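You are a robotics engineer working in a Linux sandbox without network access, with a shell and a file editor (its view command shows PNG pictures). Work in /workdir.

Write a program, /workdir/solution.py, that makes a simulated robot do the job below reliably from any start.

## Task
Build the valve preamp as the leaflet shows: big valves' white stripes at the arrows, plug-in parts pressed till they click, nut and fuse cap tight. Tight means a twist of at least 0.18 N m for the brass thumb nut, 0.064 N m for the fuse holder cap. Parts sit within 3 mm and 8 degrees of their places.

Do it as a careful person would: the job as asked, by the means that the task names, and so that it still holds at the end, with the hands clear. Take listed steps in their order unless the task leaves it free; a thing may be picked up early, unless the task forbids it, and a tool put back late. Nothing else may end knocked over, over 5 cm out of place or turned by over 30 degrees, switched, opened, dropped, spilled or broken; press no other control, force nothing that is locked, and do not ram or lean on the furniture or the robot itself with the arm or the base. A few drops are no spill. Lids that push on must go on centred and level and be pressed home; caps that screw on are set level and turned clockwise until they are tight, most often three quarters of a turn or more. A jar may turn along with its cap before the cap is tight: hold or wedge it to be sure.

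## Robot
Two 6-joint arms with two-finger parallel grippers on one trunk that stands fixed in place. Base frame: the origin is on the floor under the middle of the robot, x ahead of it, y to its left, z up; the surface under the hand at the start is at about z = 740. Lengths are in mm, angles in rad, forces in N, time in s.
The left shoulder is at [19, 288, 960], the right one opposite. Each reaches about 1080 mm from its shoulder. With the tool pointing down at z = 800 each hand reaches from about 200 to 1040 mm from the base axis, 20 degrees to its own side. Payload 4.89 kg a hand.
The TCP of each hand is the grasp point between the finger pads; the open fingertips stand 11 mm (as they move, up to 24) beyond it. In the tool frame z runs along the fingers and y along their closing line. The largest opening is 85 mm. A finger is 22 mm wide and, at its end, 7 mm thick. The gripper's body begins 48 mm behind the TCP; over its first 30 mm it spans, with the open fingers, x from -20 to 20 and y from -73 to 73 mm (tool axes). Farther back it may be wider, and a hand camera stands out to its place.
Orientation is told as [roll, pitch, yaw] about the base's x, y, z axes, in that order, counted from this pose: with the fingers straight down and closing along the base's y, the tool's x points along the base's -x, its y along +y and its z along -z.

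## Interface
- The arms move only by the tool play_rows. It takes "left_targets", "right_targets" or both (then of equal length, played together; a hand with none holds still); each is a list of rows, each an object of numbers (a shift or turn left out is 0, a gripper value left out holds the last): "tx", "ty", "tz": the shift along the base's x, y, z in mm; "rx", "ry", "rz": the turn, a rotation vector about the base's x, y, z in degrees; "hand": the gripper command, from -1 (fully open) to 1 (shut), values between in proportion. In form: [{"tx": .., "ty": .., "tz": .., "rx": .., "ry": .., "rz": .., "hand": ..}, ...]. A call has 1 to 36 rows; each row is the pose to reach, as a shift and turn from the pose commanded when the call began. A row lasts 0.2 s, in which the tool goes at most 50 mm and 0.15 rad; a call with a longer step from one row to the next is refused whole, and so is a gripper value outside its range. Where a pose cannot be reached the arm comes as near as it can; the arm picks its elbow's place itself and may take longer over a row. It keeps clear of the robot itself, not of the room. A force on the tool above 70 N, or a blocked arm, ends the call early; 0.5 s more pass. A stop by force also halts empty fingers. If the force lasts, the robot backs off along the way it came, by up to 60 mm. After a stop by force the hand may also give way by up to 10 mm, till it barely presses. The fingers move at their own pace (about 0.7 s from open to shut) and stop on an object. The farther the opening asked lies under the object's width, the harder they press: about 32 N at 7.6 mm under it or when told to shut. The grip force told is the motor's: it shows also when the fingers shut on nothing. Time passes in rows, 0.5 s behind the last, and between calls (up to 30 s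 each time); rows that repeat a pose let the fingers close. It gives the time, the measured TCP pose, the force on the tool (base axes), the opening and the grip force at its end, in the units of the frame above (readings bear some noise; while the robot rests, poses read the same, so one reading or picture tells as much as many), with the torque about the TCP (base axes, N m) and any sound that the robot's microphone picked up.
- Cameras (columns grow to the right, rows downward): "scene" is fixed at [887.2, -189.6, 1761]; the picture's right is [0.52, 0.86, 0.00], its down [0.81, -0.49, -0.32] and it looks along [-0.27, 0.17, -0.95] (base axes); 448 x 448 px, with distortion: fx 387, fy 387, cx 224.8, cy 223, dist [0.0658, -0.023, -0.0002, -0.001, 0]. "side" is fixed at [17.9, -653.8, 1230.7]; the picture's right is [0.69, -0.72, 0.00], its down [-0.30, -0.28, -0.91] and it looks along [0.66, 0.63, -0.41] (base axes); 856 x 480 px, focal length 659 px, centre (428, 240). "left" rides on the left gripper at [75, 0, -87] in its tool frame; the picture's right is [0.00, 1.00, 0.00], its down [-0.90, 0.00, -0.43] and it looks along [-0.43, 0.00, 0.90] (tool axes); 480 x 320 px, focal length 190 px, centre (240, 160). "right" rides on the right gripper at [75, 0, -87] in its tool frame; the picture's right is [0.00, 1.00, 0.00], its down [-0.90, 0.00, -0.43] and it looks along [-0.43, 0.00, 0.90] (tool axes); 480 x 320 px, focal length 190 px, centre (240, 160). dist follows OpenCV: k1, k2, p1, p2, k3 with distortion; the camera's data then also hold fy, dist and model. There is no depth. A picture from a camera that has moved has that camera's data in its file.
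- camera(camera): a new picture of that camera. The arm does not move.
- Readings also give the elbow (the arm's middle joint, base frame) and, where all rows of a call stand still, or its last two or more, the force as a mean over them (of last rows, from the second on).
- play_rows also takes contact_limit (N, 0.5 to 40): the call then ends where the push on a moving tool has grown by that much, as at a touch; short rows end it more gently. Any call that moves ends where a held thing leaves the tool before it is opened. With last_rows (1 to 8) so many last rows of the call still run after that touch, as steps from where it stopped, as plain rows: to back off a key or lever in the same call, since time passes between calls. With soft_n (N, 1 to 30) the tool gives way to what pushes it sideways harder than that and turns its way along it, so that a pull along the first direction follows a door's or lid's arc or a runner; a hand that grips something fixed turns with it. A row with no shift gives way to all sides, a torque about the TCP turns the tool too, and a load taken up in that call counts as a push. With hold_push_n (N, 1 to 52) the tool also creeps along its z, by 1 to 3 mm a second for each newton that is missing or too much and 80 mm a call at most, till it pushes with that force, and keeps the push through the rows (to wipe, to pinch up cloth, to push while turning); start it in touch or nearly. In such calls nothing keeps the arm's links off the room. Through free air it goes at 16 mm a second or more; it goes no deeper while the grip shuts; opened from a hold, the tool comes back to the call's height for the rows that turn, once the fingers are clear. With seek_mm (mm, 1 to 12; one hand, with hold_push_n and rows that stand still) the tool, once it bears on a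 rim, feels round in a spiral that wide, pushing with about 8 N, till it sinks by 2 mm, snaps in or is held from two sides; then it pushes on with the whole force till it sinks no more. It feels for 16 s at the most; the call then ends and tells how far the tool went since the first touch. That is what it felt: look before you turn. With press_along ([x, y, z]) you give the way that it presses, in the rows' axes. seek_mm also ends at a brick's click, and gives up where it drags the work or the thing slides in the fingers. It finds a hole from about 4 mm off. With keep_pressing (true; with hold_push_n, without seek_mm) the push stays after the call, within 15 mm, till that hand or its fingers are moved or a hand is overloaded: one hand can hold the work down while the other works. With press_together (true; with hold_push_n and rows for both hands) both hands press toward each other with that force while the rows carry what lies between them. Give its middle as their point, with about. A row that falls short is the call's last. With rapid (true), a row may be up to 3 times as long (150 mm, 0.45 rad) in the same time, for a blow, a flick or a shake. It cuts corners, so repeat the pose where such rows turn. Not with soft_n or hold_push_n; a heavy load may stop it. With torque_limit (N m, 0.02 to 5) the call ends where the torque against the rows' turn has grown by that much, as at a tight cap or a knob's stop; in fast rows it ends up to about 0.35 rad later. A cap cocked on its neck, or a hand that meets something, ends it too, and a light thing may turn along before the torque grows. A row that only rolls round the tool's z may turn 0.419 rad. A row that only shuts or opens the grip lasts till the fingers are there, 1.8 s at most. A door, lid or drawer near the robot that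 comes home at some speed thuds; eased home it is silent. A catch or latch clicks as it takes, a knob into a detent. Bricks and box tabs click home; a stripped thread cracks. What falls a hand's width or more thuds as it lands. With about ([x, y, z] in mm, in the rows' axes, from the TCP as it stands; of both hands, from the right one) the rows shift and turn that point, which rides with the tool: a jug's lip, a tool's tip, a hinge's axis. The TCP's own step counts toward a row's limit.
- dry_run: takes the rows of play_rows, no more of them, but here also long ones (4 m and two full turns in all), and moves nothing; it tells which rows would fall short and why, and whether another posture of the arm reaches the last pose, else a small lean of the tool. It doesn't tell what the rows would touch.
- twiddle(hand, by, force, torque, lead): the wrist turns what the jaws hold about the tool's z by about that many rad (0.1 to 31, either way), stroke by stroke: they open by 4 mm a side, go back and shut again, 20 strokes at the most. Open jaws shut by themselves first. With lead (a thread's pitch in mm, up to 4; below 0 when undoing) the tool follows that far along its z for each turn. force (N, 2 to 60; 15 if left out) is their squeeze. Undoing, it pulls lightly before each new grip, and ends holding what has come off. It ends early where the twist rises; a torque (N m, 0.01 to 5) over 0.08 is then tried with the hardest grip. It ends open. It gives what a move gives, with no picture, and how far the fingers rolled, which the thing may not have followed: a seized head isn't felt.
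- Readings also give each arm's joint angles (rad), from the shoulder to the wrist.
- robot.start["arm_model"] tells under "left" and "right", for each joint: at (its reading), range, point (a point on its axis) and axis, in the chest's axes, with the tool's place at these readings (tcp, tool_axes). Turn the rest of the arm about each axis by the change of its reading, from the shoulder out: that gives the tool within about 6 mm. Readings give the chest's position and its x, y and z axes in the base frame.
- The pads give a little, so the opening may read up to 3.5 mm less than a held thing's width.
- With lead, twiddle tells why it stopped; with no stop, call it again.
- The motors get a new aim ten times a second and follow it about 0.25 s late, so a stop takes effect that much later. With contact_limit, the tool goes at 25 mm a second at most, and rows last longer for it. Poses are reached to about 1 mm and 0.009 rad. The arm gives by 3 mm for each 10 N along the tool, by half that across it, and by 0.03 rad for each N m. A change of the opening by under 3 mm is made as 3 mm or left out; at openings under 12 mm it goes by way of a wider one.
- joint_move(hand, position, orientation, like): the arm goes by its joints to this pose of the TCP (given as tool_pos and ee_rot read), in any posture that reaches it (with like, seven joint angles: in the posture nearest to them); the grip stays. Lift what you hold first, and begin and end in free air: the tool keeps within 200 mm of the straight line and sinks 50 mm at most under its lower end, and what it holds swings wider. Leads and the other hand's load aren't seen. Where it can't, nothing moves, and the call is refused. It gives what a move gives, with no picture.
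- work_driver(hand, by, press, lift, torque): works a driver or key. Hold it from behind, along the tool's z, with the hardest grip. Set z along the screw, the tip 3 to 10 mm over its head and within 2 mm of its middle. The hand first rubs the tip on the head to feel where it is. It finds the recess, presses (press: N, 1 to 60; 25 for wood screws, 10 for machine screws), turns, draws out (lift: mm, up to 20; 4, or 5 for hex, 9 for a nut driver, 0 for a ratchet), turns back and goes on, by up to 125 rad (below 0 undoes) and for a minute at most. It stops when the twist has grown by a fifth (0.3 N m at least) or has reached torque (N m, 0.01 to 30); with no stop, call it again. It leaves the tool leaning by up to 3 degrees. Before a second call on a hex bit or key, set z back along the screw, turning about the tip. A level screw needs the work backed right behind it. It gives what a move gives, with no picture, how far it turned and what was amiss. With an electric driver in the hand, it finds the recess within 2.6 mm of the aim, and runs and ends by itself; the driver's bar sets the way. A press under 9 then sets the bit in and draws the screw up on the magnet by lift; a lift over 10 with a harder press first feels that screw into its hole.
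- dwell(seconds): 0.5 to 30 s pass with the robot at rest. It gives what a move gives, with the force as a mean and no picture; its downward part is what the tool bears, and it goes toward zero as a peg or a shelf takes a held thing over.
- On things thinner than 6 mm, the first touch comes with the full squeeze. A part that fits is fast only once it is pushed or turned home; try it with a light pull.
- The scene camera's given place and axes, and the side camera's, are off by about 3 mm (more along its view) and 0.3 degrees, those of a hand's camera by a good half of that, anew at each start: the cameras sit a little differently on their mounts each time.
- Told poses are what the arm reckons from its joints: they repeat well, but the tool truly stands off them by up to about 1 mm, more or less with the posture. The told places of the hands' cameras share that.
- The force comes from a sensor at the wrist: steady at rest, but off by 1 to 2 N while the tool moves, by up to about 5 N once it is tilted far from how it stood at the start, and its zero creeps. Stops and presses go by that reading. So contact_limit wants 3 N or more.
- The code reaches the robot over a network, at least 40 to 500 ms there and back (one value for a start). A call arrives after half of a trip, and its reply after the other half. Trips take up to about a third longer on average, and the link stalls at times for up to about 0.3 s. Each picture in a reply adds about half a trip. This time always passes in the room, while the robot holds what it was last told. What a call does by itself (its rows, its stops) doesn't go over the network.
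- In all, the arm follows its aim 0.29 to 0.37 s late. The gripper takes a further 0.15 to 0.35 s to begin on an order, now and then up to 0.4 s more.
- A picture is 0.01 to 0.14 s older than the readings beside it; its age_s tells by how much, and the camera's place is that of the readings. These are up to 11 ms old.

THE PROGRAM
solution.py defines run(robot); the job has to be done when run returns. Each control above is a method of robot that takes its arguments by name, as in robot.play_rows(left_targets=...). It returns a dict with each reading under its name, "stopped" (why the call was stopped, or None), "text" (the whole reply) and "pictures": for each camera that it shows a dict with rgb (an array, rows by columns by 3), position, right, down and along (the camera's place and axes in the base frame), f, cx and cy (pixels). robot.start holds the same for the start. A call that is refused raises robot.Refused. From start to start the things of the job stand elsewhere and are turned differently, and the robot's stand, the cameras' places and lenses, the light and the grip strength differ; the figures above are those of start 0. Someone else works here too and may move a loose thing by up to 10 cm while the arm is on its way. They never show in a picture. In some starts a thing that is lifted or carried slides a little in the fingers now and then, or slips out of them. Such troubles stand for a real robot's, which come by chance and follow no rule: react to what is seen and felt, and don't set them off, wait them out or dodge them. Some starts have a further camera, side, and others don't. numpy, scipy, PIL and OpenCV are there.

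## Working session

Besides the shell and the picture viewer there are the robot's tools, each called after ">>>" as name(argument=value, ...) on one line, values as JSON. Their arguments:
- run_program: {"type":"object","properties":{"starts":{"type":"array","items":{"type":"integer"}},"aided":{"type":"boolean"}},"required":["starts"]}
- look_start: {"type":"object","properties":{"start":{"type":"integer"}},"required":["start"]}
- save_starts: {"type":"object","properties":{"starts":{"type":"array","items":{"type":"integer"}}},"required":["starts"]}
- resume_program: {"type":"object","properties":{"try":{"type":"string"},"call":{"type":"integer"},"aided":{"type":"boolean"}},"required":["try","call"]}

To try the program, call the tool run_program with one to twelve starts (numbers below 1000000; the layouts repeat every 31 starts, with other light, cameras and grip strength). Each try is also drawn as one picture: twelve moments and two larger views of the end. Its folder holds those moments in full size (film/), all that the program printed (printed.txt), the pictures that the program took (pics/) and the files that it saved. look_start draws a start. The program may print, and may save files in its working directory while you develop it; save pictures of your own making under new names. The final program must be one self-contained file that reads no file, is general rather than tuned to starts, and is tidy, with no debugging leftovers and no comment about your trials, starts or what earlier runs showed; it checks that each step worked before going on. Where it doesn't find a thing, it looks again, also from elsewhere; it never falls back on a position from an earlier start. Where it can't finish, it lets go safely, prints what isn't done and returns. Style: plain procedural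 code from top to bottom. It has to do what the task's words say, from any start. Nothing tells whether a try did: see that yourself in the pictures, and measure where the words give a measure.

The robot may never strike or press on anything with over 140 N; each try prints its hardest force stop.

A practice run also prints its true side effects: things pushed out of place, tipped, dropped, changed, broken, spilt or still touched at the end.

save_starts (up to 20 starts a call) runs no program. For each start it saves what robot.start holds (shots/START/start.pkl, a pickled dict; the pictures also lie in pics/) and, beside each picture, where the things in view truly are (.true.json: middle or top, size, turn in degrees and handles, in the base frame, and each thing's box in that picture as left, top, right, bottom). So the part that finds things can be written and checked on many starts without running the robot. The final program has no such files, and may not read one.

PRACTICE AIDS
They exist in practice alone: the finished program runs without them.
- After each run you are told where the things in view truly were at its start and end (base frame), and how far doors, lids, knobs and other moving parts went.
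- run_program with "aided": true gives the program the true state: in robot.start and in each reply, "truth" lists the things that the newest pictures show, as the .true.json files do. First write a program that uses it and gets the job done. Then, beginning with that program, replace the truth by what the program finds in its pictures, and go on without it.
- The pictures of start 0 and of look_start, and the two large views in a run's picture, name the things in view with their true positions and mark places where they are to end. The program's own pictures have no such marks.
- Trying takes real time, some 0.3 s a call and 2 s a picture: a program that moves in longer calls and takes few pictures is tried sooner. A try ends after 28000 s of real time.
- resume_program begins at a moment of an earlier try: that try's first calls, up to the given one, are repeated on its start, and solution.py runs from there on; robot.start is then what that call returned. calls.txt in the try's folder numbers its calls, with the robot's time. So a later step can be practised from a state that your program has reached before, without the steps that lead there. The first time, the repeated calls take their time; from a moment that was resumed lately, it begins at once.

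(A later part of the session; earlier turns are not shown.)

```bash
cd /workdir && cat src/10_base.py src/20_pictures.py src/30_bench.py
```

```text
"""Builds the valve preamp with two arms. Lengths are in mm, angles in rad, forces in N."""
from functools import lru_cache
from itertools import product
from types import SimpleNamespace

import cv2
import numpy as np
from scipy.spatial import cKDTree
from scipy.spatial.transform import Rotation

HANDS = ("left", "right")
OTHER = {"left": "right", "right": "left"}
OUTWARD = {"left": 1, "right": -1}
UP = np.array([0.0, 0.0, 1.0])
TOOL_DOWN = np.diag([-1.0, 1.0, -1.0])
CAMERA_IN_TOOL = np.array([75.0, 0.0, -87.0])
RING = np.array([[np.cos(a), np.sin(a), 0] for a in np.arange(12) * np.pi / 6])
CORNERS = np.array(list(product((-1.0, 1.0), repeat=3)))
FULL_OPENING = 85.0
TABLE_Z, MAT_Z, DECK_Z = 740.0, 749.0, 797.0

cell = SimpleNamespace()
Trouble = RuntimeError


# ---------------------------------------------------------------- geometry

def norm(v):
    return np.linalg.norm(v, axis=-1)


def unit(v):
    v = np.asarray(v, float)
    return v / (norm(v)[..., None] + 1e-12)


def turn(rotation_vector):
    return cv2.Rodrigues(np.asarray(rotation_vector, float))[0]


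def turn_between(a, b):
    return Rotation.from_matrix(b @ a.T).as_rotvec()


def heading(angle):
    return np.array([np.cos(angle), np.sin(angle), 0.0])


def wrap(angle):
    return (angle + np.pi) % (2 * np.pi) - np.pi


def frame(z, x=(0.6, 0.8, 0.01)):
    """Axes with the given z, and with x as near to the given one as can be."""
    z = unit(z)
    x = unit(x - z * np.dot(x, z))
    return np.column_stack([x, np.cross(z, x), z])


def placed(pose, points):
    """Points of a level thing with the pose (x, y, z, yaw), in the base frame."""
    return np.asarray(points, float) @ turn(UP * pose[3]).T + pose[:3]


def local(pose, points):
    return (points - pose[:3]) @ turn(UP * pose[3])


def lattice(*ranges):
    return np.stack(np.meshgrid(*ranges, indexing="ij"), -1).astype(float)


def box_surface(low, high, gap):
    points = lattice(*(np.linspace(a, b, int(np.ceil((b - a) / gap)) + 1) for a, b in zip(low, high))).reshape(-1, 3)
    return points[(np.isclose(points, low) | np.isclose(points, high)).any(1)]


def search(score, guess, spread, rounds=8, count=80):
    """The numbers near a guess that score best, and that score. score takes many sets of numbers at once."""
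    best, spread = np.array(guess, float), np.array(spread, float)
    for _ in range(rounds):
        trials = best + np.vstack([0 * spread, spread * cell.dice.normal(size=(count, len(best)))])
        leaders = trials[np.argsort(-score(trials))[:count // 8]]
        best, spread = (leaders[0] + leaders.mean(0)) / 2, 0.4 * spread + 0.6 * leaders.std(0)
    return best, score(best[None])[0]


# ---------------------------------------------------------------- the arms

def tool_pose(hand):
    angles = cell.reading[hand + "_ee_rot"]
    return np.array(cell.reading[hand + "_tool_pos"], float), Rotation.from_euler("xyz", angles).as_matrix() @ TOOL_DOWN


def opening_of(hand):
    return cell.reading[hand + "_gripper_width"]


def joints_of(hand):
    return np.delete(cell.reading[hand + "_joint angles"], 2)


def forward(hand, joints):
    """The tool's position and axes at these joint angles, and a point and the axis of each joint."""
    model = cell.arms[hand]
    rot, shift = np.array(cell.reading["chest axes"], float).T, np.array(cell.reading["chest position"], float)
    points, axes = [], []
    for angle, i in zip(joints, (0, 1, 3, 4, 5, 6)):
        point, axis = np.array(model["point"][i]), unit(model["axis"][i])
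        points.append(rot @ point + shift)
        axes.append(rot @ axis)
        rot = rot @ turn(axis * (angle - model["at"][i]))
        shift = points[-1] - rot @ point
    return rot @ model["tcp"] + shift, rot @ np.array(model["tool_axes"]).T, np.array(points), np.array(axes)


def inverse(hand, position, rot):
    """Joint angles for a tool pose with the elbow up, and whether the arm reaches it with something to spare."""
    joints = np.array([0.0, 0.3, 1.5, 1.8, np.pi / 2, 0.0])
    away = position - forward(hand, joints)[2][0]
    joints[0] = -OUTWARD[hand] * np.arctan2(away[1], away[0]) - 0.25
    twist = forward(hand, joints)[1].T @ rot
    joints[5] = -OUTWARD[hand] * np.arctan2(twist[1, 0] - twist[0, 1], twist[0, 0] + twist[1, 1])
    for _ in range(40):
        at, at_rot, points, axes = forward(hand, joints)
        error = np.r_[(position - at) / 300, turn_between(at_rot, rot)]
        if norm(error) < 1e-4:
            break
        jacobian = np.hstack([np.cross(axes, at - points) / 300, axes]).T
        step = jacobian.T @ np.linalg.solve(jacobian @ jacobian.T + 1e-3 * np.eye(6), error)
        joints += step / max(1, np.abs(step).max() / 0.4)
    joints[5] = wrap(joints[5])
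    low, high = np.delete(cell.arms[hand]["range"], 2, 0).T
    spare = np.array([0.1, 0.1, 0.25, 0.1, 0.1, 0.03])
    return joints, norm(error) < 1e-3 and (joints > low + spare).all() and (joints < high - spare).all()


def as_row(shift=(0, 0, 0), rotation=(0, 0, 0), opening=None):
    row = dict(zip(("tx", "ty", "tz", "rx", "ry", "rz"), map(float, np.r_[shift, np.degrees(rotation)])))
    if opening is not None:
        row["hand"] = float(np.clip(1 - 2 * opening / FULL_OPENING, -1, 1))
    return row


def play(rows, **options):
    """Play rows for one or both hands and tell why they stopped early. Notices a click, and a part that has left the fingers."""
    cell.reading = cell.robot.play_rows(**{hand + "_targets": rows[hand] for hand in rows}, **options)
    cell.clicked |= any(line.startswith("heard") and "snap" in line for line in cell.reading["text"].split("\n"))
    for hand in list(cell.held):
        if opening_of(hand) < cell.held[hand].width / 2 or f"({hand} hand): the held thing left" in (cell.reading["stopped"] or ""):
            part = held_part(hand)
            cell.loose.append(changed(part, middle=part.middle - UP * ground_gap(part.kind, part.middle[None], part.axis[None])))
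            del cell.held[hand]
            raise Trouble(f"the {part.kind} slipped out of the fingers")
    return cell.reading["stopped"]


def set_grip(hand, opening):
    play({hand: [as_row(opening=opening)]})


def shift_by(hand, shift, step=25, **options):
    count = int(np.ceil(norm(shift) / step + 1e-6))
    return play({hand: [as_row(shift * (i + 1) / count) for i in range(count)]}, **options)


def way_to(hand, position, rot):
    """The tool's pose along a straight way, turning in the direction that the wrist's range allows."""
    start, start_rot = tool_pose(hand)
    rotation = turn_between(start_rot, rot)
    first = joints_of(hand)
    last = inverse(hand, position, rot)[0] if norm(rotation) > 0.15 or (abs(first[5]) > 2.7 and norm(position - start) > 70) else None

    def pose_at(share):
        if last is None or share >= 1:
            return start + (position - start) * share, turn(rotation * share) @ start_rot
        return start + (position - start) * share, forward(hand, first + (last - first) * share)[1]
    return pose_at


def rows_to(targets, opening=None, pace=1.0):
    ways = {hand: way_to(hand, np.asarray(position, float), rot) for hand, (position, rot) in targets.items()}
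    count = 1
    for way in ways.values():
        poses = [way(share) for share in np.linspace(0, 1, 9)]
        steps = [max(norm(b[0] - a[0]) / 60, norm(turn_between(a[1], b[1])) / 0.3) for a, b in zip(poses, poses[1:])]
        count = min(34, max(count, int(np.ceil(8 * max(steps) / pace))))
    shares = list(np.arange(1, count + 1) / count) + [1.0]
    rows = {}
    for hand, way in ways.items():
        start, start_rot = tool_pose(hand)
        rows[hand] = [as_row(at - start, turn_between(start_rot, rot), opening) for at, rot in map(way, shares)]
    return rows


def move(targets, opening=None, pace=1.0):
    """Take one or both hands straight to their poses through free air; tell whether they got there."""
    if play(rows_to(targets, opening, pace), rapid=True):
        raise Trouble("a move through free air was stopped")
    return all(norm(tool_pose(hand)[0] - position) < 5 and norm(turn_between(tool_pose(hand)[1], rot)) < 0.05
               for hand, (position, rot) in targets.items())


def align(hand, position, rot):
    """Bring the tool to a nearby pose as exactly as the arm can."""
    for _ in range(3):
        move({hand: (position, rot)}, pace=0.4)
        if norm(tool_pose(hand)[0] - position) < 0.5:
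            break


def can_reach(hand, poses):
    """Ask the robot whether the hand can go through these poses without meeting its own body."""
    (start, start_rot), rows, rotation = tool_pose(hand), [], np.zeros(3)
    for position, rot in [*map(way_to(hand, *poses[0]), np.linspace(0, 1, 13)[1:]), *poses[1:]]:
        short = turn_between(start_rot, rot)
        rotation = min(short, short - 2 * np.pi * unit(short), key=lambda way: norm(way - rotation))
        rows.append(as_row(position - start, rotation))
    return "every row is in reach" in cell.robot.dry_run(**{hand + "_targets": rows})["text"]


def park(hand):
    position, rot = tool_pose(hand)
    goal = np.array([430.0, 520.0 * OUTWARD[hand], 1080.0])
    if norm(position - goal) > 20:
        if position[2] < 980:
            move({hand: (np.r_[position[:2], 1000], rot)})
        move({hand: (goal, TOOL_DOWN)})


# ---------------------------------------------------------------- the gripper's shape

def fingertip(opening):
    """How far the fingertips stand beyond the TCP at this opening."""
    return np.sqrt(57.5 ** 2 - (opening / 2 - 5.7) ** 2) - 33


def finger_links(opening):
    """Pads and links as bars: both ends (y, z), half the thickness and half the width (x)."""
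    side, tip = opening / 2, fingertip(opening)
    swing = np.arcsin((side - 5.7) / 57.5) - 0.7
    inner, outer = (side + 7.5, tip - 45), (side + 25, tip - 51.5)
    elbow = (30.6 + 31.7 * np.cos(swing + 0.12), -83.5 - 31.7 * np.sin(swing + 0.12))
    bars = [((side + 3.6, tip), (side + 3.6, tip - 38), 3.6, 11), ((side + 7, tip - 18), (side + 14, tip - 46), 4, 8),
            ((side + 2, tip - 43), (side + 31, tip - 51), 6, 13.5), ((12.7, -77), inner, 6, 19.5),
            (elbow, outer, 6, 13.5)]
    return [((s * a[0], a[1]), (s * b[0], b[1]), thick, wide) for a, b, thick, wide in bars for s in (-1, 1)]


def gripper_blocks(opening):
    """Fingers, palm, camera and wrist as blocks in the tool's frame: middle, axes, half sizes, rounding about their z."""
    blocks = []
    for a, b, thick, wide in finger_links(opening):
        along = np.r_[0, np.subtract(b, a)]
        blocks.append((np.r_[0, a] + along / 2, frame(along, (1, 0, 0)), np.array([wide, thick, norm(along) / 2]), 0))
    body = [((0, 0, -75), (20, 38, 15), 0), ((66, 0, -100), (32, 24, 24), 0), ((0, 0, -110), (0, 0, 38), 40), ((0, 0, -220), (0, 0, 80), 50)]
    return blocks + [(np.array(middle, float), np.eye(3), np.array(half, float), rounding) for middle, half, rounding in body]


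def block_surface(block, gap, margin=0.0):
    middle, axes, half, rounding = block
    half = half + margin + [rounding, rounding, 0]
    return box_surface(-half, half, gap) @ axes.T + middle


# ---------------------------------------------------------------- pictures

def make_view(picture, hand=None):
    """A picture with its camera, its edge strengths and the pixels that the hand's own fingers leave free."""
    image = cv2.GaussianBlur(picture["rgb"].astype(np.float32), (0, 0), 0.7)
    level = cv2.GaussianBlur(image.mean(2), (0, 0), 6) + 25
    dx, dy = cv2.Scharr(image, cv2.CV_32F, 1, 0) / 32, cv2.Scharr(image, cv2.CV_32F, 0, 1) / 32
    xx, xy, yy = ((a * b).mean(2) / level ** 2 for a, b in ((dx, dx), (dx, dy), (dy, dy)))
    told = np.array(picture["position"], float), np.array([picture[k] for k in ("right", "down", "along")], float)
    view = dict(image=image, edges=np.dstack([xx - yy, 2 * xy, xx + yy]), told=told, eye=told[0], axes=told[1],
                focal=picture["f"], centre=np.array([picture["cx"], picture["cy"]]) - 0.5, hand=hand,
                free=np.ones(level.shape, np.float32))
    if hand:
        view = remount(view, cell.mount[hand])
        hide_fingers(view, hand)
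    return view


def look(hand):
    return make_view(cell.robot.camera(camera=hand)["pictures"][hand], hand)


def remount(view, mount):
    """The view with its camera shifted and turned on its mount by these six small amounts."""
    eye, axes = view["told"]
    return dict(view, eye=eye + mount[:3] @ axes, axes=turn(mount[3:]) @ axes)


def project(view, points):
    ahead = (points - view["eye"]) @ view["axes"].T
    return view["centre"] + view["focal"] * ahead[..., :2] / np.maximum(ahead[..., 2:], 1)


def sample(image, pixels, how=cv2.INTER_LINEAR):
    return cv2.remap(image, np.clip(pixels, -9, 9999).astype(np.float32), None, how)


def paint(image, view, points, value):
    """Fill the convex outline of those of these points that lie before the camera."""
    pixels = np.clip(project(view, points[(points - view["eye"]) @ view["axes"][2] > 5]), -9000, 9000)
    if len(pixels):
        cv2.fillConvexPoly(image, cv2.convexHull(np.round(pixels * 8).astype(np.int32)), value, shift=3)


def hide_fingers(view, hand):
    position, rot = tool_pose(hand)
    for block in gripper_blocks(opening_of(hand))[:10]:
        paint(view["free"], view, block_surface(block, 99, 1) @ rot.T + position, 0)
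    if view["hand"] == hand:
        view["free"] = cv2.erode(view["free"], np.ones((5, 5)))
        view["free"][283:] = 0


def circle(middle, radius, count):
    """Edge points of a level circle, their directions and their weights."""
    outward = np.array([heading(a) for a in np.arange(count) * 2 * np.pi / count])
    return middle + radius * outward, np.cross(UP, outward), np.ones(count)


def line(a, b, count):
    a, b = np.asarray(a, float), np.asarray(b, float)
    return a + np.outer((np.arange(count) + 0.5) / count, b - a), np.tile(unit(b - a), (count, 1)), np.ones(count)


def rectangle(half_length, half_width, z, gap):
    corners = np.array([[-1, -1, 1], [1, -1, 1], [1, 1, 1], [-1, 1, 1]]) * [half_length, half_width, z]
    return [line(a, b, int(norm(b - a) / gap)) for a, b in zip(corners, np.roll(corners, 1, 0))]


def joined(edges):
    return [np.concatenate(column) for column in zip(*edges)]


def edges_near(view, points, directions, reach):
    """For each model edge point: its pixel, its normal, and the offsets and strengths of picture edges along that."""
    pixels = project(view, points)
    normals = unit(project(view, points + 0.1 * directions) - pixels)[:, ::-1] * [1, -1]
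    span = np.ceil(2 * reach + 1)
    offsets = np.arange(-span, span + 0.1, 0.5)
    tensor = sample(view["edges"], pixels[:, None] + offsets[:, None] * normals[:, None], cv2.INTER_CUBIC)
    nx, ny = normals[:, :1], normals[:, 1:]
    slope = np.sqrt(np.maximum(tensor[..., 0] * (nx ** 2 - ny ** 2) + tensor[..., 1] * 2 * nx * ny, 0))
    before, here, after = slope[:, :-2], slope[:, 1:-1], slope[:, 2:]
    peak = (here > before) & (here >= after)
    places = offsets[1:-1] + peak * 0.25 * (before - after) / np.minimum(before - 2 * here + after, -1e-9)
    aligned = np.clip(here ** 2 / (np.abs(tensor[:, 1:-1, 2]) + 1e-6), 0, 1)
    return pixels, normals, places, peak * here ** 2 / (here ** 2 + 0.04 ** 2) * aligned ** 2


def fit_edges(model, guess, spread, reaches=(4, 2.5, 1.5, 1, 0.7)):
    """Adjust some numbers until a model's edges lie on those in the pictures.

    model(numbers) lists (view, points, directions, weights). Gives the numbers and the share of edges that were found.
    """
    numbers, spread = np.array(guess, float), np.array(spread, float)
    nudges = np.minimum(spread, 1) * 0.01
    for reach in reaches:
        nudged = [model(numbers + nudge) for nudge in np.diag(nudges)]
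        columns = []
        for i, (view, points, directions, weights) in enumerate(model(numbers)):
            pixels, normals, places, strengths = edges_near(view, points, directions, reach)
            slopes = np.stack([((project(*other[i][:2]) - pixels) * normals).sum(1) for other in nudged], 1) / nudges
            columns.append((slopes, places, strengths, weights * sample(view["free"], pixels[None])[0]))
        slopes, places, strengths, weights = joined(columns)
        step = np.zeros(len(numbers))
        for _ in range(4):
            pull = strengths * np.exp(-0.5 * ((places - (slopes @ step)[:, None]) / reach) ** 2)
            total = pull.sum(1)
            weighted = slopes.T * weights * total / (total + 0.15) / max(reach, 1) ** 2
            step = np.linalg.solve(weighted @ slopes + np.diag(spread ** -2),
                                   weighted @ ((pull * places).sum(1) / (total + 1e-9)) + (guess - numbers) / spread ** 2)
        numbers += step
    found = (strengths * np.exp(-0.5 * ((places - (slopes @ step)[:, None]) / 0.7) ** 2)).max(1)
    return numbers, found @ weights / (weights.sum() + 1)


# ---------------------------------------------------------------- chassis and mat

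CHASSIS_HALF, MAT_HALF = (150.0, 85.0), (421.0, 163.0)
SITES = dict(bolt=(-100, 43), rect=(-20, 45), out1=(45, 45), out2=(108, 45), filter1=(-68, -35), filter2=(-21, -35),
             input1=(28, -35), input2=(77, -35), fuse=(-120, -40), gain=(124, -40))
SOCKET_RIMS = [(("rect", "out1", "out2"), 12.4, 16.5), (("rect", "out1", "out2"), 11.7, 4.2),
               (("filter1", "filter2"), 11.7, 15.7), (("input1", "input2"), 8.8, 11.8), (("input1", "input2"), 7.8, 6.2)]
CHASSIS_EDGES = joined(rectangle(149.6, 84.6, -1.6, 7.5) + [
    circle(np.r_[SITES[site], height], radius, int(1.5 * radius)) for sites, height, radius in SOCKET_RIMS for site in sites])
STANDS = [(215, 105, 19, 12), (290, 105, 19, 12), (365, 105, 19, 12), (215, 15, 14, 12), (280, 15, 14, 12), (-90, -105, 11, 12),
          (-220, 110, 10, 12), (-320, 110, 10, 12)]
MAT_EDGES = joined(rectangle(*MAT_HALF, 0, 15) + [circle((u, v, height), radius, 20) for u, v, radius, height in STANDS[:6]])


def redness(image):
    return np.clip((image[..., 0] / (image[..., 1:].max(-1) + 8) - 1.35) * 5, -1, 1)


def greyness(image):
    """Above zero on the blue-grey mat and on the chassis that stands on it, below zero on the wood around it."""
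    blue = image[..., 2]
    return np.maximum(np.where((blue > 40) & (blue < 190), np.clip((blue / (image[..., 0] + 8) - 0.78) * 10, -1, 1), -0.5),
                      redness(image))


def find_rectangle(views, colour, half, near, within, gap):
    """Pose of the level rectangle near a point, and at its height, that has this colour inside and not around it."""
    steps = np.arange(-within - half[0] - 40, within + half[0] + 40, gap)
    ground = lattice(steps, steps, [0])[:, :, 0] + near
    too_far = norm(ground - near) > within
    votes, seen = np.zeros((2,) + ground.shape[:2], np.float32)
    for view in views:
        pixels = project(view, ground)
        votes += sample(colour(view["image"]) * view["free"], pixels)
        seen += sample(view["free"], pixels)
    votes /= seen + 0.3
    best, middle = (-np.inf, None), (-steps[0] / gap,) * 2
    inner, outer = (tuple(int((h + rim) / gap) * 2 + 1 for h in half[::-1]) for rim in (0, 25))
    for degrees in np.arange(-180, 0, 2.0):
        turned = cv2.warpAffine(votes, cv2.getRotationMatrix2D(middle, -degrees, 1), votes.shape)
        score = 2 * cv2.boxFilter(turned, -1, inner, normalize=False) - cv2.boxFilter(turned, -1, outer, normalize=False)
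        score[too_far] = -np.inf
        i, j = np.unravel_index(score.argmax(), score.shape)
        if score[i, j] > best[0]:
            yaw = np.radians(degrees)
            best = score[i, j], np.r_[placed(np.r_[near, yaw], [steps[i], steps[j], 0]), yaw]
    return best[1]


def edges_at(edges, pose):
    return placed(pose, edges[0]), edges[1] @ turn(UP * pose[3]).T, edges[2]


def fit_chassis(views):
    """Find the chassis anew in views of one hand's camera, and with it how that camera sits on its mount."""
    rough, hand = find_rectangle(views, redness, CHASSIS_HALF, np.r_[cell.chassis[:2], DECK_Z], 200, 3), views[0]["hand"]
    spread = (4, 4, 0.1, 0.03, 1.5, 1.5, 3.5, 0.005, 0.005, 0.005)
    fits = [fit_edges(lambda x: [(remount(view, x[4:]), *edges_at(CHASSIS_EDGES, x[:4])) for view in views],
                      np.r_[rough + [0, 0, 0, flip], cell.mount[hand]], spread, (6, 4, 2.5, 1.5, 1, 0.7)) for flip in (0, np.pi)]
    numbers, found = max(fits, key=lambda fit: fit[1])
    if found > 0.3:
        cell.chassis, cell.mount[hand] = numbers[:4], numbers[4:]
    return found > 0.3


def fit_mat(views):
    rough = find_rectangle(views, greyness, MAT_HALF, np.r_[cell.chassis[:2], MAT_Z], 200, 5)
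    cell.mat = fit_edges(lambda x: [(view, *edges_at(MAT_EDGES, x)) for view in views if view["hand"]],
                         rough, (10, 10, 0.05, 0.03), (8, 5, 3, 2, 1))[0]


def looking_pose(hand, below, side, height):
    """A reachable upright pose with the camera on this side of the tool and as nearly over a point as can be."""
    rot = frame(-UP, side)
    position = np.r_[below[:2], height] - CAMERA_IN_TOOL[0] * rot[:, 0]
    easy = np.array([500, 150 * OUTWARD[hand], height])
    for _ in range(12):
        for swing in (0, 0.2):
            if inverse(hand, position, turn(UP * swing) @ rot)[1]:
                return position, turn(UP * swing) @ rot
        position = position + 25 * unit(easy - position)
    return easy, TOOL_DOWN


def calibrate(hand, heights):
    """Look at the chassis with the wrist turned three ways, to find both it and the camera's mount."""
    park(OTHER[hand])
    for height in heights:
        views = []
        for swing in (1.5, 0, -1.5):
            side = -heading(cell.mat[3] + np.pi / 2 + swing)
            move({hand: looking_pose(hand, cell.chassis[:3] + 75 * side, side, height)}, FULL_OPENING)
            views.append(look(hand))
        if fit_chassis(views):
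            return views
    raise Trouble("the chassis was not found")


def survey_views(height):
    """Pictures from rows of places over the mat and around it; each hand takes its own half."""
    views, along = [], heading(cell.mat[3])
    for row, v in enumerate((-130, 10, 150)):
        for u in np.linspace(0, 450, 6)[::1 if row % 2 else -1]:
            side = along if row % 2 else -along
            spots = {"left": u - 490, "right": u + 30}
            move({hand: looking_pose(hand, placed(cell.mat, [spots[hand], v, 0]), side, height) for hand in HANDS}, FULL_OPENING)
            views += [look(hand) for hand in HANDS]
    return views


def find_bench():
    """Find the chassis and the mat, and calibrate both hand cameras."""
    views = [make_view(picture, name if name in HANDS else None)
             for name, picture in cell.robot.start["pictures"].items() if name != "side"]
    cell.chassis = find_rectangle(views, redness, CHASSIS_HALF, np.array([600, 0, DECK_Z]), 450, 5)
    cell.mat = find_rectangle(views, greyness, MAT_HALF, np.r_[cell.chassis[:2], MAT_Z], 200, 8)
    for hand in HANDS:
        views += calibrate(hand, (915, 960, 1020))
    cell.mat = find_rectangle(views, greyness, MAT_HALF, np.r_[cell.chassis[:2], MAT_Z], 200, 5)
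```

```bash
cd /workdir && cat src/40_parts.py src/50_finding.py
```

```text
# ---------------------------------------------------------------- the parts

# Each part is round about its axis. Sections from its foot up: heights, radii, colour,
# and how plainly the lower rim, the sides and the upper rim show as edges.
SECTIONS = dict(
    pad=[(0, 4, 28, 28, "rubber", 1, 0, 1)],
    transformer=[(0, 7, 24, 29, "copper", 0.5, 1, 0), (7, 23, 29, 29, "copper", 0.5, 1, 0.3), (23, 30, 29, 24, "copper", 0, 1, 0.5)],
    disc=[(0, 3, 25, 25, "steel", 0.5, 0, 1), (3, 6, 11, 11, "steel", 0, 0, 0.5)],
    nut=[(0, 5, 7.5, 7.5, "brass", 0, 0, 0), (5, 13, 12.7, 12.7, "brass", 1, 1, 1)],
    fuse=[(0, 6, 3.1, 3.1, "steel", 1, 1, 1), (6, 26, 3, 3, "glass", 0, 0.5, 0), (26, 32, 3.1, 3.1, "steel", 1, 1, 3)],
    cap=[(0, 23, 11.3, 11.3, "black", 1, 1, 1), (23, 24, 7.5, 7.5, "steel", 0, 0, 1)],
    rectifier=[(0, 12, 9, 9, "glass", 0, 0, 0), (12, 32, 15, 15, "brown", 1, 2, 1), (32, 68, 14.5, 21, "glass", 0, 0.7, 0),
               (68, 85, 21, 14, "glass", 0, 0.7, 0), (85, 104, 14, 11, "glass", 0, 1, 0.7)],
    output=[(0, 12, 9, 9, "glass", 0, 0, 0), (12, 32, 15, 15, "black", 1, 2, 1), (32, 84, 14.3, 14.3, "glass", 0, 1, 0.5),
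            (84, 90, 14.3, 9, "glass", 0, 1, 0.5)],
    capacitor=[(0, 43, 12.4, 12.4, "blue", 1, 1, 0.5), (43, 44, 10.5, 10.5, "steel", 0, 0, 1)],
    small=[(0, 6, 6.2, 6.2, "glass", 0.7, 1, 0), (6, 45, 10.4, 10.4, "glass", 0.3, 1, 0), (45, 51, 10.4, 6.5, "glass", 0, 1.5, 0.3),
           (51, 56, 6.5, 2, "glass", 0, 0.5, 0)],
    shield=[(0, 62, 14.6, 14.6, "steel", 1, 1, 1)],
    knob=[(0, 18, 14.5, 14.5, "cream", 1, 1, 0.7), (18, 18.5, 12.3, 12.3, "brass", 0, 0, 1)])
# What shows through the glass, in the same form.
INSIDES = dict(small=[(15.3, 41.5, 8.5, 8.5, "glass", 2, 0, 2)], output=[(46, 68, 7.9, 7.9, "glass", 0, 1, 0)],
               rectifier=[(48, 72, 7.9, 7.9, "glass", 0, 1, 0)])
COUNTS = dict(transformer=1, capacitor=2, pad=1, rectifier=1, disc=1, output=2, nut=1, shield=2, knob=1, cap=1, small=2, fuse=1)
KEYED = ("rectifier", "output")
HOLES = dict(pad=11, transformer=12, disc=3.7, nut=2.8, shield=6)
LENGTH = {kind: sections[-1][1] for kind, sections in SECTIONS.items()}
RADIUS = {kind: max(max(section[2:4]) for section in sections) for kind, sections in SECTIONS.items()}


def make_part(kind, middle, axis):
    """A part in a pose. Its evidence is what has spoken so far for its top being the end that the axis points to."""
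    return SimpleNamespace(kind=kind, middle=np.array(middle, float), axis=unit(axis), evidence=0.0, missed=False, doubted=False)


def changed(part, **changes):
    return SimpleNamespace(**dict(vars(part), **changes))


def along_part(part, height):
    """The point of a part's axis at this height over its foot."""
    return part.middle + (height - LENGTH[part.kind] / 2) * part.axis


def radius_at(kind, height):
    return max([r0 + (r1 - r0) * (height - h0) / (h1 - h0) for h0, h1, r0, r1, *_ in SECTIONS[kind] if h0 <= height <= h1] + [0])


def outline(part, eye):
    """The edges that a part shows to a camera: points, directions and weights."""
    foot, axis = along_part(part, 0), part.axis
    eye_height = (eye - foot) @ axis
    near, sideways, _ = frame(axis, eye - foot + 1e-3).T
    distance = (eye - foot) @ near + 1e-6
    angles = (np.arange(16) + 0.5) * np.pi / 8
    outward = np.outer(np.cos(angles), near) + np.outer(np.sin(angles), sideways)
    around, length, edges = np.cross(axis, outward), LENGTH[part.kind], []
    for h0, h1, r0, r1, _, lower, sides, upper in SECTIONS[part.kind] + INSIDES.get(part.kind, []):
        horizon = (r0 + (r1 - r0) / (h1 - h0) * (eye_height - h0)) / distance
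        for height, radius, weight, end_on in ((h0, r0, lower, eye_height < h0 < 8), (h1, r1, upper, eye_height > h1 > length - 8)):
            if weight:
                shown = end_on | (np.cos(angles) > horizon)
                edges.append((foot + height * axis + radius * outward, around, weight * radius / 10 * shown))
        if sides and abs(horizon) < 1:
            for sign in (-1, 1):
                out = horizon * near + sign * np.sqrt(1 - horizon ** 2) * sideways
                points, directions, weights = line(foot + h0 * axis + r0 * out, foot + h1 * axis + r1 * out, 2 + int(h1 - h0) // 8)
                foreshortening = distance / np.hypot(distance, eye_height - (h0 + h1) / 2)
                edges.append((points, directions, weights * sides * (h1 - h0) / 4 / len(points) * foreshortening))
    if part.kind in HOLES and eye_height > length:
        edges.append((foot + length * axis + HOLES[part.kind] * outward, around, np.full(16, HOLES[part.kind] / 10)))
    points, directions, weights = joined(edges)
    return points[weights > 0], directions[weights > 0], weights[weights > 0]


def behind_chassis(eye, points):
    share = (DECK_Z - eye[2]) / np.minimum(points[..., 2:] - eye[2], -1)
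    crossing = np.abs(local(cell.chassis, eye + share * (points - eye)))
    return (points[..., 2] < DECK_Z - 2) & (crossing[..., 0] < CHASSIS_HALF[0] + 1) & (crossing[..., 1] < CHASSIS_HALF[1] + 1)


def rings_of(part, margin=0.0):
    """Points on the rims of a part's sections; their convex hull wraps the part."""
    across = RING @ frame(part.axis).T
    return np.concatenate([along_part(part, height) + (radius + margin) * across for h0, h1, r0, r1, *_ in SECTIONS[part.kind]
                           for height, radius in ((h0 - margin, r0), (h1 + margin, r1))])


def views_of(point, views, count):
    """The nearest views that have this point in the picture."""
    showing = [view for view in views if sample(view["free"], project(view, point)[None, None])[0, 0] > 0.5]
    return sorted(showing, key=lambda view: norm(view["eye"] - point))[:count]


def refine(part, views, spread, lean, reaches=(2.5, 1.5, 1, 0.7), axes=np.eye(3)):
    """The part shifted and tilted so that its outline fits the pictures; its found is the share of its edges that show.

    spread is how far it may shift along these axes; lean is how far it may tilt about their y, and across that.
    """
    outlines = [outline(part, view["eye"]) for view in views]
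    outlines = [(*edges[:2], edges[2] * ~behind_chassis(view["eye"], edges[0])) for view, edges in zip(views, outlines)]
    tilts = frame(part.axis, axes[:, 1] + 1e-4)[:, :2]

    def model(x):
        rot = turn(tilts @ x[3:5])
        return [(shifted(view, x[5:]), (points - part.middle) @ rot.T + part.middle + axes @ x[:3], directions @ rot.T, weights)
                for view, (points, directions, weights) in zip(views, outlines)]
    slack = [1.0] * 3 * any("foreign" in view for view in views)
    x, found = fit_edges(model, np.zeros(5 + len(slack)), np.r_[spread, np.broadcast_to(lean, 2), slack], reaches)
    return changed(part, middle=part.middle + axes @ x[:3], axis=turn(tilts @ x[3:5]) @ part.axis, found=found, slack=x[5:])


def shifted(view, shift):
    """One arm does not know the other's place exactly, so its camera may be shifted in a fit to what the other holds."""
    return dict(view, eye=view["eye"] + shift @ view["axes"]) if "foreign" in view else view


def moved(part, rot, shift):
    return changed(part, middle=rot @ part.middle + shift, axis=rot @ part.axis)


def flipped(part):
    return changed(part, axis=-part.axis, evidence=-part.evidence)


# ---------------------------------------------------------------- telling parts from what lies behind them

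# Brightness, redness and blueness, all as logarithms against the mat, and roughness: their means, then their spreads.
PALETTE = dict(
    mat=((0, 0, 0, -3.9), (0.25, 0.014, 0.016, 0.45)),
    wood=((0.3, 0.165, -0.31, -3.6), (0.25, 0.02, 0.03, 0.45)),
    red=((-0.5, 0.55, -0.12, -3.3), (0.4, 0.2, 0.03, 0.7)),
    cork=((-0.05, 0.27, -0.42, -2.2), (0.35, 0.035, 0.06, 0.6)),
    rubber=((-0.58, 0.05, -0.075, -3.1), (0.12, 0.015, 0.018, 0.8)),
    black=((-1.0, 0.055, -0.07, -2.3), (0.33, 0.035, 0.045, 0.55)),
    copper=((-0.6, 0.6, -0.72, -2.0), (0.45, 0.11, 0.2, 0.7)),
    steel=((0.1, 0.04, -0.06, -2.9), (0.38, 0.03, 0.045, 0.75)),
    brass=((0.25, 0.22, -0.75, -2.3), (0.45, 0.08, 0.22, 0.6)),
    glass=((-0.45, 0.05, -0.1, -2.3), (0.25, 0.04, 0.055, 0.5)),
    brown=((-0.6, 0.48, -0.39, -2.5), (0.28, 0.07, 0.09, 0.5)),
    blue=((-0.78, -0.19, 0.44, -2.5), (0.3, 0.12, 0.14, 0.6)),
    cream=((0.35, 0.1, -0.2, -2.5), (0.4, 0.025, 0.05, 0.65)))
BACKDROPS = ("mat", "wood", "red", "cork")
MATERIALS = [name for name in PALETTE if name not in BACKDROPS]
RIVALS = dict(brown=("black", "glass", "steel"), black=("brown",))
# To tell a part's ends apart: the radius of a ring, how deep it lies under each end (in glass),
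# and a mix of the logarithms of red, green and blue that is over the last value at the top only.
ENDS = dict(capacitor=(5, 0, (1, 0, -1), -0.3), knob=(8, 0, (1, 0, -1), 0.6), cap=(3.5, 0, (0, 1, 0), -1.1),
            shield=(9.3, 0, (0, 1, 0), -0.7), small=(3.5, 14, (-1, 0, 0), 0.2))
SURE = 0.8
STEEL = MATERIALS.index("steel")
TABLE_LOW, TABLE_HIGH = np.array([-900.0, 3.0, 0.0]), np.array([-3.0, 590.0, 0.0])
SEATS = dict(pad=[(-220, 110, 14)], disc=[(-320, 110, 15)], fuse=[(-90, -105, 16)], rectifier=[(u, 105, 53) for u in (215, 290, 365)],
             output=[(u, 105, 46) for u in (215, 290, 365)], small=[(215, 15, 30), (280, 15, 30)])
LEAFLET_HALF, LEAFLET_HEIGHT, LEAFLET_LEAN = 210.0, 302.0, np.pi / 6
FITTINGS = dict(bolt=(9.7, 54), rect=(16.5, 12), out1=(16.5, 12), out2=(16.5, 12), filter1=(15.7, 12), filter2=(15.7, 12),
                input1=(15.8, 9), input2=(15.8, 9), fuse=(7, 20), gain=(6, 14))


def post(pose, u, v, radius, height):
    return placed(pose, np.concatenate([RING * radius + [u, v, h] for h in (0, height)]))


def leaflet_points(across, up):
    """Points of the leaflet's sheet in its own axes, which start under the middle of its lower edge."""
    return np.stack(np.broadcast_arrays(across, np.sin(LEAFLET_LEAN) * up, 5 + np.cos(LEAFLET_LEAN) * up), -1)


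def measure_grey(views):
    """Each hand camera's colour for the mat, against which it judges all other colours."""
    spots = placed(cell.mat, lattice(np.linspace(-330, 330, 40), np.linspace(-140, 140, 20), [0]).reshape(1, -1, 3))
    for hand in HANDS:
        colours = [sample(view["image"], pixels)[(sample(view["free"], pixels) > 0.9) & ~behind_chassis(view["eye"], spots)]
                   for view in views if view["hand"] == hand for pixels in [project(view, spots)]]
        cell.grey[hand] = np.median(np.concatenate(colours), 0).astype(np.float32)


def halved(image):
    return cv2.resize(image, None, fx=0.5, fy=0.5, interpolation=cv2.INTER_AREA)


def likeness(view):
    """How well each pixel of the halved picture goes with each colour of the palette."""
    red, green, blue = np.log((halved(view["image"]) / cell.grey[view["hand"]] * 100 + 12) / 112).transpose(2, 0, 1)
    rough = np.log(np.sqrt(halved(cv2.GaussianBlur(view["edges"][..., 2], (0, 0), 1.5))) + 0.01)
    traits = green, red - green, blue - green, rough
    return {name: (1 + sum(((trait - m) / s) ** 2 for trait, m, s in zip(traits, means, spreads)) / 5) ** -4.5
            / float(np.prod(spreads)) for name, (means, spreads) in PALETTE.items()}


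def silhouettes(view, shapes):
    image = np.zeros(view["free"].shape, np.float32)
    for points in shapes:
        paint(image, view, points, 1)
    return halved(image)


def fit_signs(views, images, points, signs, guess, spread):
    """The pose on the table at which the images have these signs at these points; the guess is in the mat's axes."""
    def pose_of(numbers):
        return np.r_[placed(cell.mat, [numbers[0], numbers[1], TABLE_Z - MAT_Z]), cell.mat[3] + numbers[2]]

    def score(trials):
        spots = np.array([placed(pose_of(numbers), points) for numbers in trials])
        return sum(sample(image * halved(view["free"]), project(view, spots) / 2 - 0.25) @ signs for view, image in zip(views, images))
    return pose_of(search(score, guess, spread, 14, 400)[0])


def find_table(views):
    """The table's front right corner: it is bright within the two edges that meet there, and dark beyond them."""
    brights = [np.clip(halved(view["image"][..., 1]) / cell.grey[view["hand"]][1] * 5 - 3.5, -1, 1) for view in views]
    insets = np.array([-14, -7, -2, 2, 7, 14])
    front, right = lattice(np.linspace(-880, -30, 30), insets, [0]), lattice(-insets, np.linspace(30, 330, 12), [0])
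    front, right = front.reshape(-1, 3), right.reshape(-1, 3)
    cell.table = fit_signs(views, brights, np.r_[front, right], np.sign(np.r_[front[:, 1], -right[:, 0]]), (447, -212, 0), (12, 12, 0.02))


def find_leaflet(views):
    """The leaflet stands behind the mat: wood shows before and beside its sheet, and none within it."""
    views = views_of(placed(cell.mat, [0, 260, 0]), views, 14)
    woods = [like["wood"] / sum(like.values()) - 0.5 for like in map(likeness, views)]
    across, up = np.linspace(-1, 1, 24), np.linspace(10, 100, 6)
    points, signs = [], []
    for inset in (-24, -12, -4, 4, 12, 24):
        points += [leaflet_points(across * LEAFLET_HALF, inset)] + [leaflet_points(s * (LEAFLET_HALF - inset), up) for s in (-1, 1)]
        signs += [-np.sign(inset)] * (len(across) + 2 * len(up))
    cell.leaflet = fit_signs(views, woods, np.concatenate(points), signs, (0, 260, 0), (60, 50, 0.2))


def weigh_colours(view):
    """Note how much each pixel speaks for each material rather than for the backdrop, and where the backdrop is known."""
    like = likeness(view)
    chassis = placed(cell.chassis, box_surface((-153, -88, -48), (153, 88, 0), 400))
    stands = [post(cell.mat, u, v, radius + 3, height + 1) for u, v, radius, height in STANDS]
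    backdrop = like["mat"] + like["wood"] + like["red"] * silhouettes(view, [chassis]) + like["cork"] * silhouettes(view, stands)
    rest = sum(like[name] for name in MATERIALS) + like["cork"]
    against = {name: backdrop + sum(like[rival] for rival in RIVALS.get(name, ())) for name in MATERIALS}
    view["signs"] = np.vstack([(like[name] - against[name]) / (like[name] + against[name] + 0.25 * (rest - like[name]) + 0.02)
                               for name in MATERIALS])
    table = placed(cell.table, box_surface(TABLE_LOW, TABLE_HIGH, 40))
    sheet = leaflet_points(*lattice(np.linspace(-1, 1, 9) * (LEAFLET_HALF + 6), np.linspace(-4, LEAFLET_HEIGHT, 9)).reshape(-1, 2).T)
    clutter = [placed(cell.leaflet, np.r_[sheet, sheet * [1, 1.2, 0]])]
    clutter += [post(cell.chassis, *SITES[site], radius + 1, height + 1) for site, (radius, height) in FITTINGS.items()]
    brightest = halved(view["image"]).max(2)
    glare = brightest > max(215, 0.96 * brightest.max())
    view["known"] = halved(view["free"]) * silhouettes(view, [table]) * (1 - silhouettes(view, clutter)) * np.where(glare, 0.15, 1).astype(np.float32)


def ground_height(points):
    """Height of the table, the mat or the chassis under these points."""
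    on_mat = (np.abs(local(cell.mat, points))[..., :2] < MAT_HALF).all(-1)
    on_deck = (np.abs(local(cell.chassis, points))[..., :2] < CHASSIS_HALF).all(-1)
    return np.where(on_deck, DECK_Z, np.where(on_mat, MAT_Z, TABLE_Z))


def skin(kind):
    """Patches of a part's surface about its middle: points, normals scaled by the areas, and materials."""
    patches, sections, hole = [], SECTIONS[kind], HOLES.get(kind, 0)
    for i, (h0, h1, r0, r1, material, *_) in enumerate(sections):
        count = int(np.ceil((h1 - h0) / 12))
        for k in range(count):
            share, ring = (k + 0.5) / count, RING[k % 2::2]
            radius = r0 + (r1 - r0) * share
            patches.append((ring * radius + UP * (h0 + (h1 - h0) * share), (ring * (h1 - h0) + UP * (r0 - r1)) * radius / count, material))
        below, above = sections[i - 1][3] if i else 0, sections[i + 1][2] if i + 1 < len(sections) else 0
        for height, outer, inner, way in ((h0, r0, max(below, hole), -1), (h1, r1, max(above, hole), 1)):
            if outer > inner + 1:
                for ring, share in ((RING[::2], 0.35), (RING[1::2], 0.8)):
                    patches.append((ring * (inner + (outer - inner) * share) + UP * height,
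                                    np.tile(UP * way * (outer ** 2 - inner ** 2) / 4, (6, 1)), material))
    points, normals = joined([patch[:2] for patch in patches])
    # Only their bases tell the big valves apart.
    normals *= np.repeat([2.5 if kind in KEYED and patch[2] != "glass" else 1 for patch in patches], 6)[:, None]
    return points - UP * LENGTH[kind] / 2, normals, np.repeat([MATERIALS.index(patch[2]) for patch in patches], 6)


def colour_score(kind, middles, axes, views):
    """For each pose of a part: how well the pictures show its materials where it would be seen, from -1 to 1."""
    points, normals, materials = skin(kind)
    sideways = unit(np.cross(axes, (0.6, 0.8, 0.01)))
    rots = np.stack([sideways, np.cross(axes, sideways), axes], 1)
    points, normals = (middles[:, None] + points @ rots).astype(np.float32), (normals @ rots).astype(np.float32)
    # Steel that does not face upward only mirrors the ground.
    normals[:, materials == STEEL] *= np.clip(unit(normals[:, materials == STEEL])[..., 2:], 0.1, 1)
    total, seen, whole = np.zeros((3, len(middles)))
    for view in views:
        near = (sample(view["free"], project(view, middles)[None])[0] > 0) & (norm(middles - view["eye"]) < 400)
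        if near.any():
            sight = view["eye"].astype(np.float32) - points[near]
            area = np.maximum(np.einsum("ijk,ijk->ij", sight, normals[near]), 0) / norm(view["eye"] - middles[near])[:, None] ** 3
            pixels = project(view, points[near]) / 2 - 0.25
            weights = area * sample(view["known"], pixels) * ~behind_chassis(view["eye"], points[near])
            pixels[..., 1] += materials * len(view["known"])
            total[near] += (weights * sample(view["signs"], pixels)).sum(1)
            seen[near] += weights.sum(1)
            whole[near] += area.sum(1)
    return total / (0.7 * seen + 0.3 * whole + 0.2 * RADIUS[kind] ** 2 / 200 ** 2) - 0.04 * unrest(kind, middles, axes)


def ground_gap(kind, middles, axes):
    """How high the lowest point of a part in each of these poses would be over the ground."""
    lowest = np.array([middles + (h - LENGTH[kind] / 2) * axes + r * (axes * axes[:, 2:] - UP) / (norm(axes[:, :2])[:, None] + 0.05)
                       for h0, h1, r0, r1, *_ in SECTIONS[kind] for h, r in ((h0, r0), (h1, r1))])
    return (lowest[..., 2] - ground_height(lowest)).min(0)


def unrest(kind, middles, axes):
    """How far a part in each of these poses would hang in the air or sink into the ground."""
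    gap, stands = ground_gap(kind, middles, axes), np.array(STANDS)
    by_stand = (norm(local(cell.mat, middles)[:, None, :2] - stands[:, :2]) - stands[:, 2]).min(1)
    leeway = np.where(axes[:, 2] > 0.995, np.where(by_stand < 5, 13, 1.5), np.where(by_stand < LENGTH[kind] / 2, 13, 6))
    return np.maximum(-gap - 1.5, 0) + np.maximum(gap - leeway, 0)


def right_way_round(part, views):
    """The part with its axis pointing to its top, where only the colours of its two ends tell top from foot."""
    radius, depth, mix, middling = ENDS[part.kind]
    evidence = part.evidence
    for view, way in product(views, (1, -1)):
        end, outward = part.middle + way * part.axis * LENGTH[part.kind] / 2, way * part.axis
        points = np.concatenate([end + radius * RING @ frame(outward).T - d * outward for d in np.linspace(0, depth, 6)])
        pixels, facing = project(view, points)[None], 0.5 if depth else outward @ unit(view["eye"] - end) - 0.25
        weight = max(facing, 0) * (200 / norm(view["eye"] - end)) ** 2
        weight *= (sample(view["free"], pixels) * ~behind_chassis(view["eye"], points)).mean()
        colour = np.log((sample(view["image"], pixels)[0].mean(0) / cell.grey[view["hand"]] * 100 + 12) / 112)
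        evidence += way * weight * np.clip(colour @ mix - middling, -0.4, 0.4)
    part = changed(part, evidence=evidence)
    return part if evidence >= 0 else flipped(part)


def likely_poses(kind, views, spots, axes, height, count):
    """The few best poses of a part with one of these axes, its middle at this height over the spots of a grid."""
    materials = {MATERIALS.index(section[4]) for section in SECTIONS[kind]}
    probes = spots + UP * (height + (LENGTH[kind] / 2 * axes[0][2] if materials == {STEEL} else 0))
    total, seen = np.zeros((2,) + spots.shape[:2])
    for view in views:
        pixels = project(view, probes) / 2 - 0.25
        weights = sample(view["known"], pixels) / norm(probes - view["eye"]) ** 2 * ~behind_chassis(view["eye"], probes)
        total += weights * np.max([sample(view["signs"], pixels + [0, m * len(view["known"])]) for m in materials], 0)
        seen += weights
    promise = cv2.GaussianBlur(total / (seen + 250 ** -2), (0, 0), RADIUS[kind] / 10)
    best = spots.reshape(-1, 3)[np.argsort(-promise.ravel())[:count * (75 if len(axes) > 1 else 375)]] + UP * height
    middles, axes = np.repeat(best, len(axes), 0), np.tile(axes, (len(best), 1))
    scores, poses = colour_score(kind, middles, axes, views), []
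    while len(poses) < count and scores.max() > 0:
        i = scores.argmax()
        poses.append(make_part(kind, middles[i], axes[i]))
        scores[(norm(middles - middles[i]) < max(0.4 * LENGTH[kind], RADIUS[kind])) & (axes @ axes[i] > 0.7)] = -1
    return poses


def guesses_for(kind, views, spots, count):
    """Where a part might stand, lie or sit on its stand."""
    guesses = likely_poses(kind, views, spots, [UP], LENGTH[kind] / 2, count)
    guesses += [make_part(kind, placed(cell.mat, seat), UP) for seat in SEATS.get(kind, [])]
    if LENGTH[kind] > RADIUS[kind]:
        ways = [heading(a) for a in np.arange(0, 2 * np.pi, np.pi / (10 if LENGTH[kind] > 50 else 6))]
        guesses += likely_poses(kind, views, spots, ways, RADIUS[kind] + 1, count)
    return guesses


def settle(part, views, shift=3.0, lean=0.15):
    """The part moved to where the pictures' colours and edges put it; its score tells how sure that is."""
    views, kind = views_of(part.middle, views, 10), part.kind
    if not views:
        return changed(part, score=0)
    tilts = frame(part.axis)[:, :2].T
    numbers, _ = search(lambda x: colour_score(kind, part.middle + x[:, :3], unit(part.axis + x[:, 3:] @ tilts), views),
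                        np.zeros(5), [shift] * 3 + [lean] * 2, 5, 48)
    rough = changed(part, middle=part.middle + numbers[:3], axis=unit(part.axis + numbers[3:] @ tilts))
    fits = [refine(rough, views, [3] * 3, 0.15)]
    if rough.axis[2] > 0.85:
        level = ground_height(rough.middle) + LENGTH[kind] / 2
        level += 12 * (kind in ("pad", "disc") and rough.middle[2] > level + 7)
        fits.append(refine(changed(rough, middle=np.r_[rough.middle[:2], level], axis=UP), views, [3, 3, 0.3], 0.002))
    elif rough.axis[2] < 0.3 and kind in ENDS:
        fits = [refine(right_way_round(fits[0], views), views, [1] * 3, 0.05, (1, 0.7))]
    elif rough.axis[2] < 0.3:
        fits.append(refine(flipped(rough), views, [3] * 3, 0.15))
    for fit in fits:
        fit.score = rate_fit(fit, views) + 0.15 * (fit.axis[2] > 0.9999)
    best = max(fits, key=lambda fit: fit.score)
    gap = ground_gap(kind, best.middle[None], best.axis[None])[0]
    return changed(best, middle=best.middle - UP * np.clip(gap, -2.5, 0))


def rate_fit(fit, views):
    """How sure a fit is: by its colours and edges, more so for the fuse in its stand, less where grips have come to nothing."""
    on_stand = fit.kind == "fuse" and norm(fit.middle - placed(cell.mat, SEATS["fuse"][0])) < 4
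    failures = sum(grip.kind == fit.kind and norm(grip.middle - fit.middle) < 15 for grip in cell.failed)
    return colour_score(fit.kind, fit.middle[None], fit.axis[None], views)[0] + 3 * fit.found + 0.5 * on_stand - 0.15 * min(failures, 2)


def sunk_in(part, other):
    """Whether one part would reach deep into another."""
    offsets = np.array([along_part(part, LENGTH[part.kind] * share) for share in (0.2, 0.5, 0.8)]) - along_part(other, 0)
    return any(0 < offset @ other.axis < LENGTH[other.kind] and
               norm(np.cross(offset, other.axis)) < radius_at(other.kind, offset @ other.axis) + 0.4 * RADIUS[part.kind] for offset in offsets)


def set_aside(part, views):
    """Keep a part's pixels from speaking for any other part."""
    for view in views:
        view["known"] *= 1 - silhouettes(view, [rings_of(part, 1.5)])


def best_fit(kind, views, spots, others):
    """The likeliest part of this kind that is clear of the others, from many guesses if a few bring no plain result."""
    fits = []
    for count in (4, 16):
        if not any(fit.score > SURE + 0.5 for fit in fits):
            fits += [fit for fit in (settle(guess, views) for guess in guesses_for(kind, views, spots, count))
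                     if fit.score > SURE and fit.found > 0.2 and not any(sunk_in(fit, other) for other in others)]
    return max(fits, key=lambda fit: fit.score, default=None)


def find_parts(views, known, near=None):
    """Search these views for the parts that are not among the known ones, everywhere or around a point."""
    low, high = TABLE_LOW, TABLE_HIGH
    if near is not None:
        low, high = np.maximum(low, local(cell.table, near) - 160), np.minimum(high, local(cell.table, near) + 160)
    spots = placed(cell.table, lattice(np.arange(low[0], high[0], 5), np.arange(low[1], high[1], 5), [0])[:, :, 0])
    spots[..., 2] = ground_height(spots)
    parts = []
    for part in known:
        set_aside(part, views)
    for kind, count in COUNTS.items():
        for _ in range(count - sum(part.kind == kind for part in known + parts)):
            part = best_fit(kind, views, spots, known + parts)
            if part:
                parts.append(part)
                set_aside(part, views)
    return parts
```

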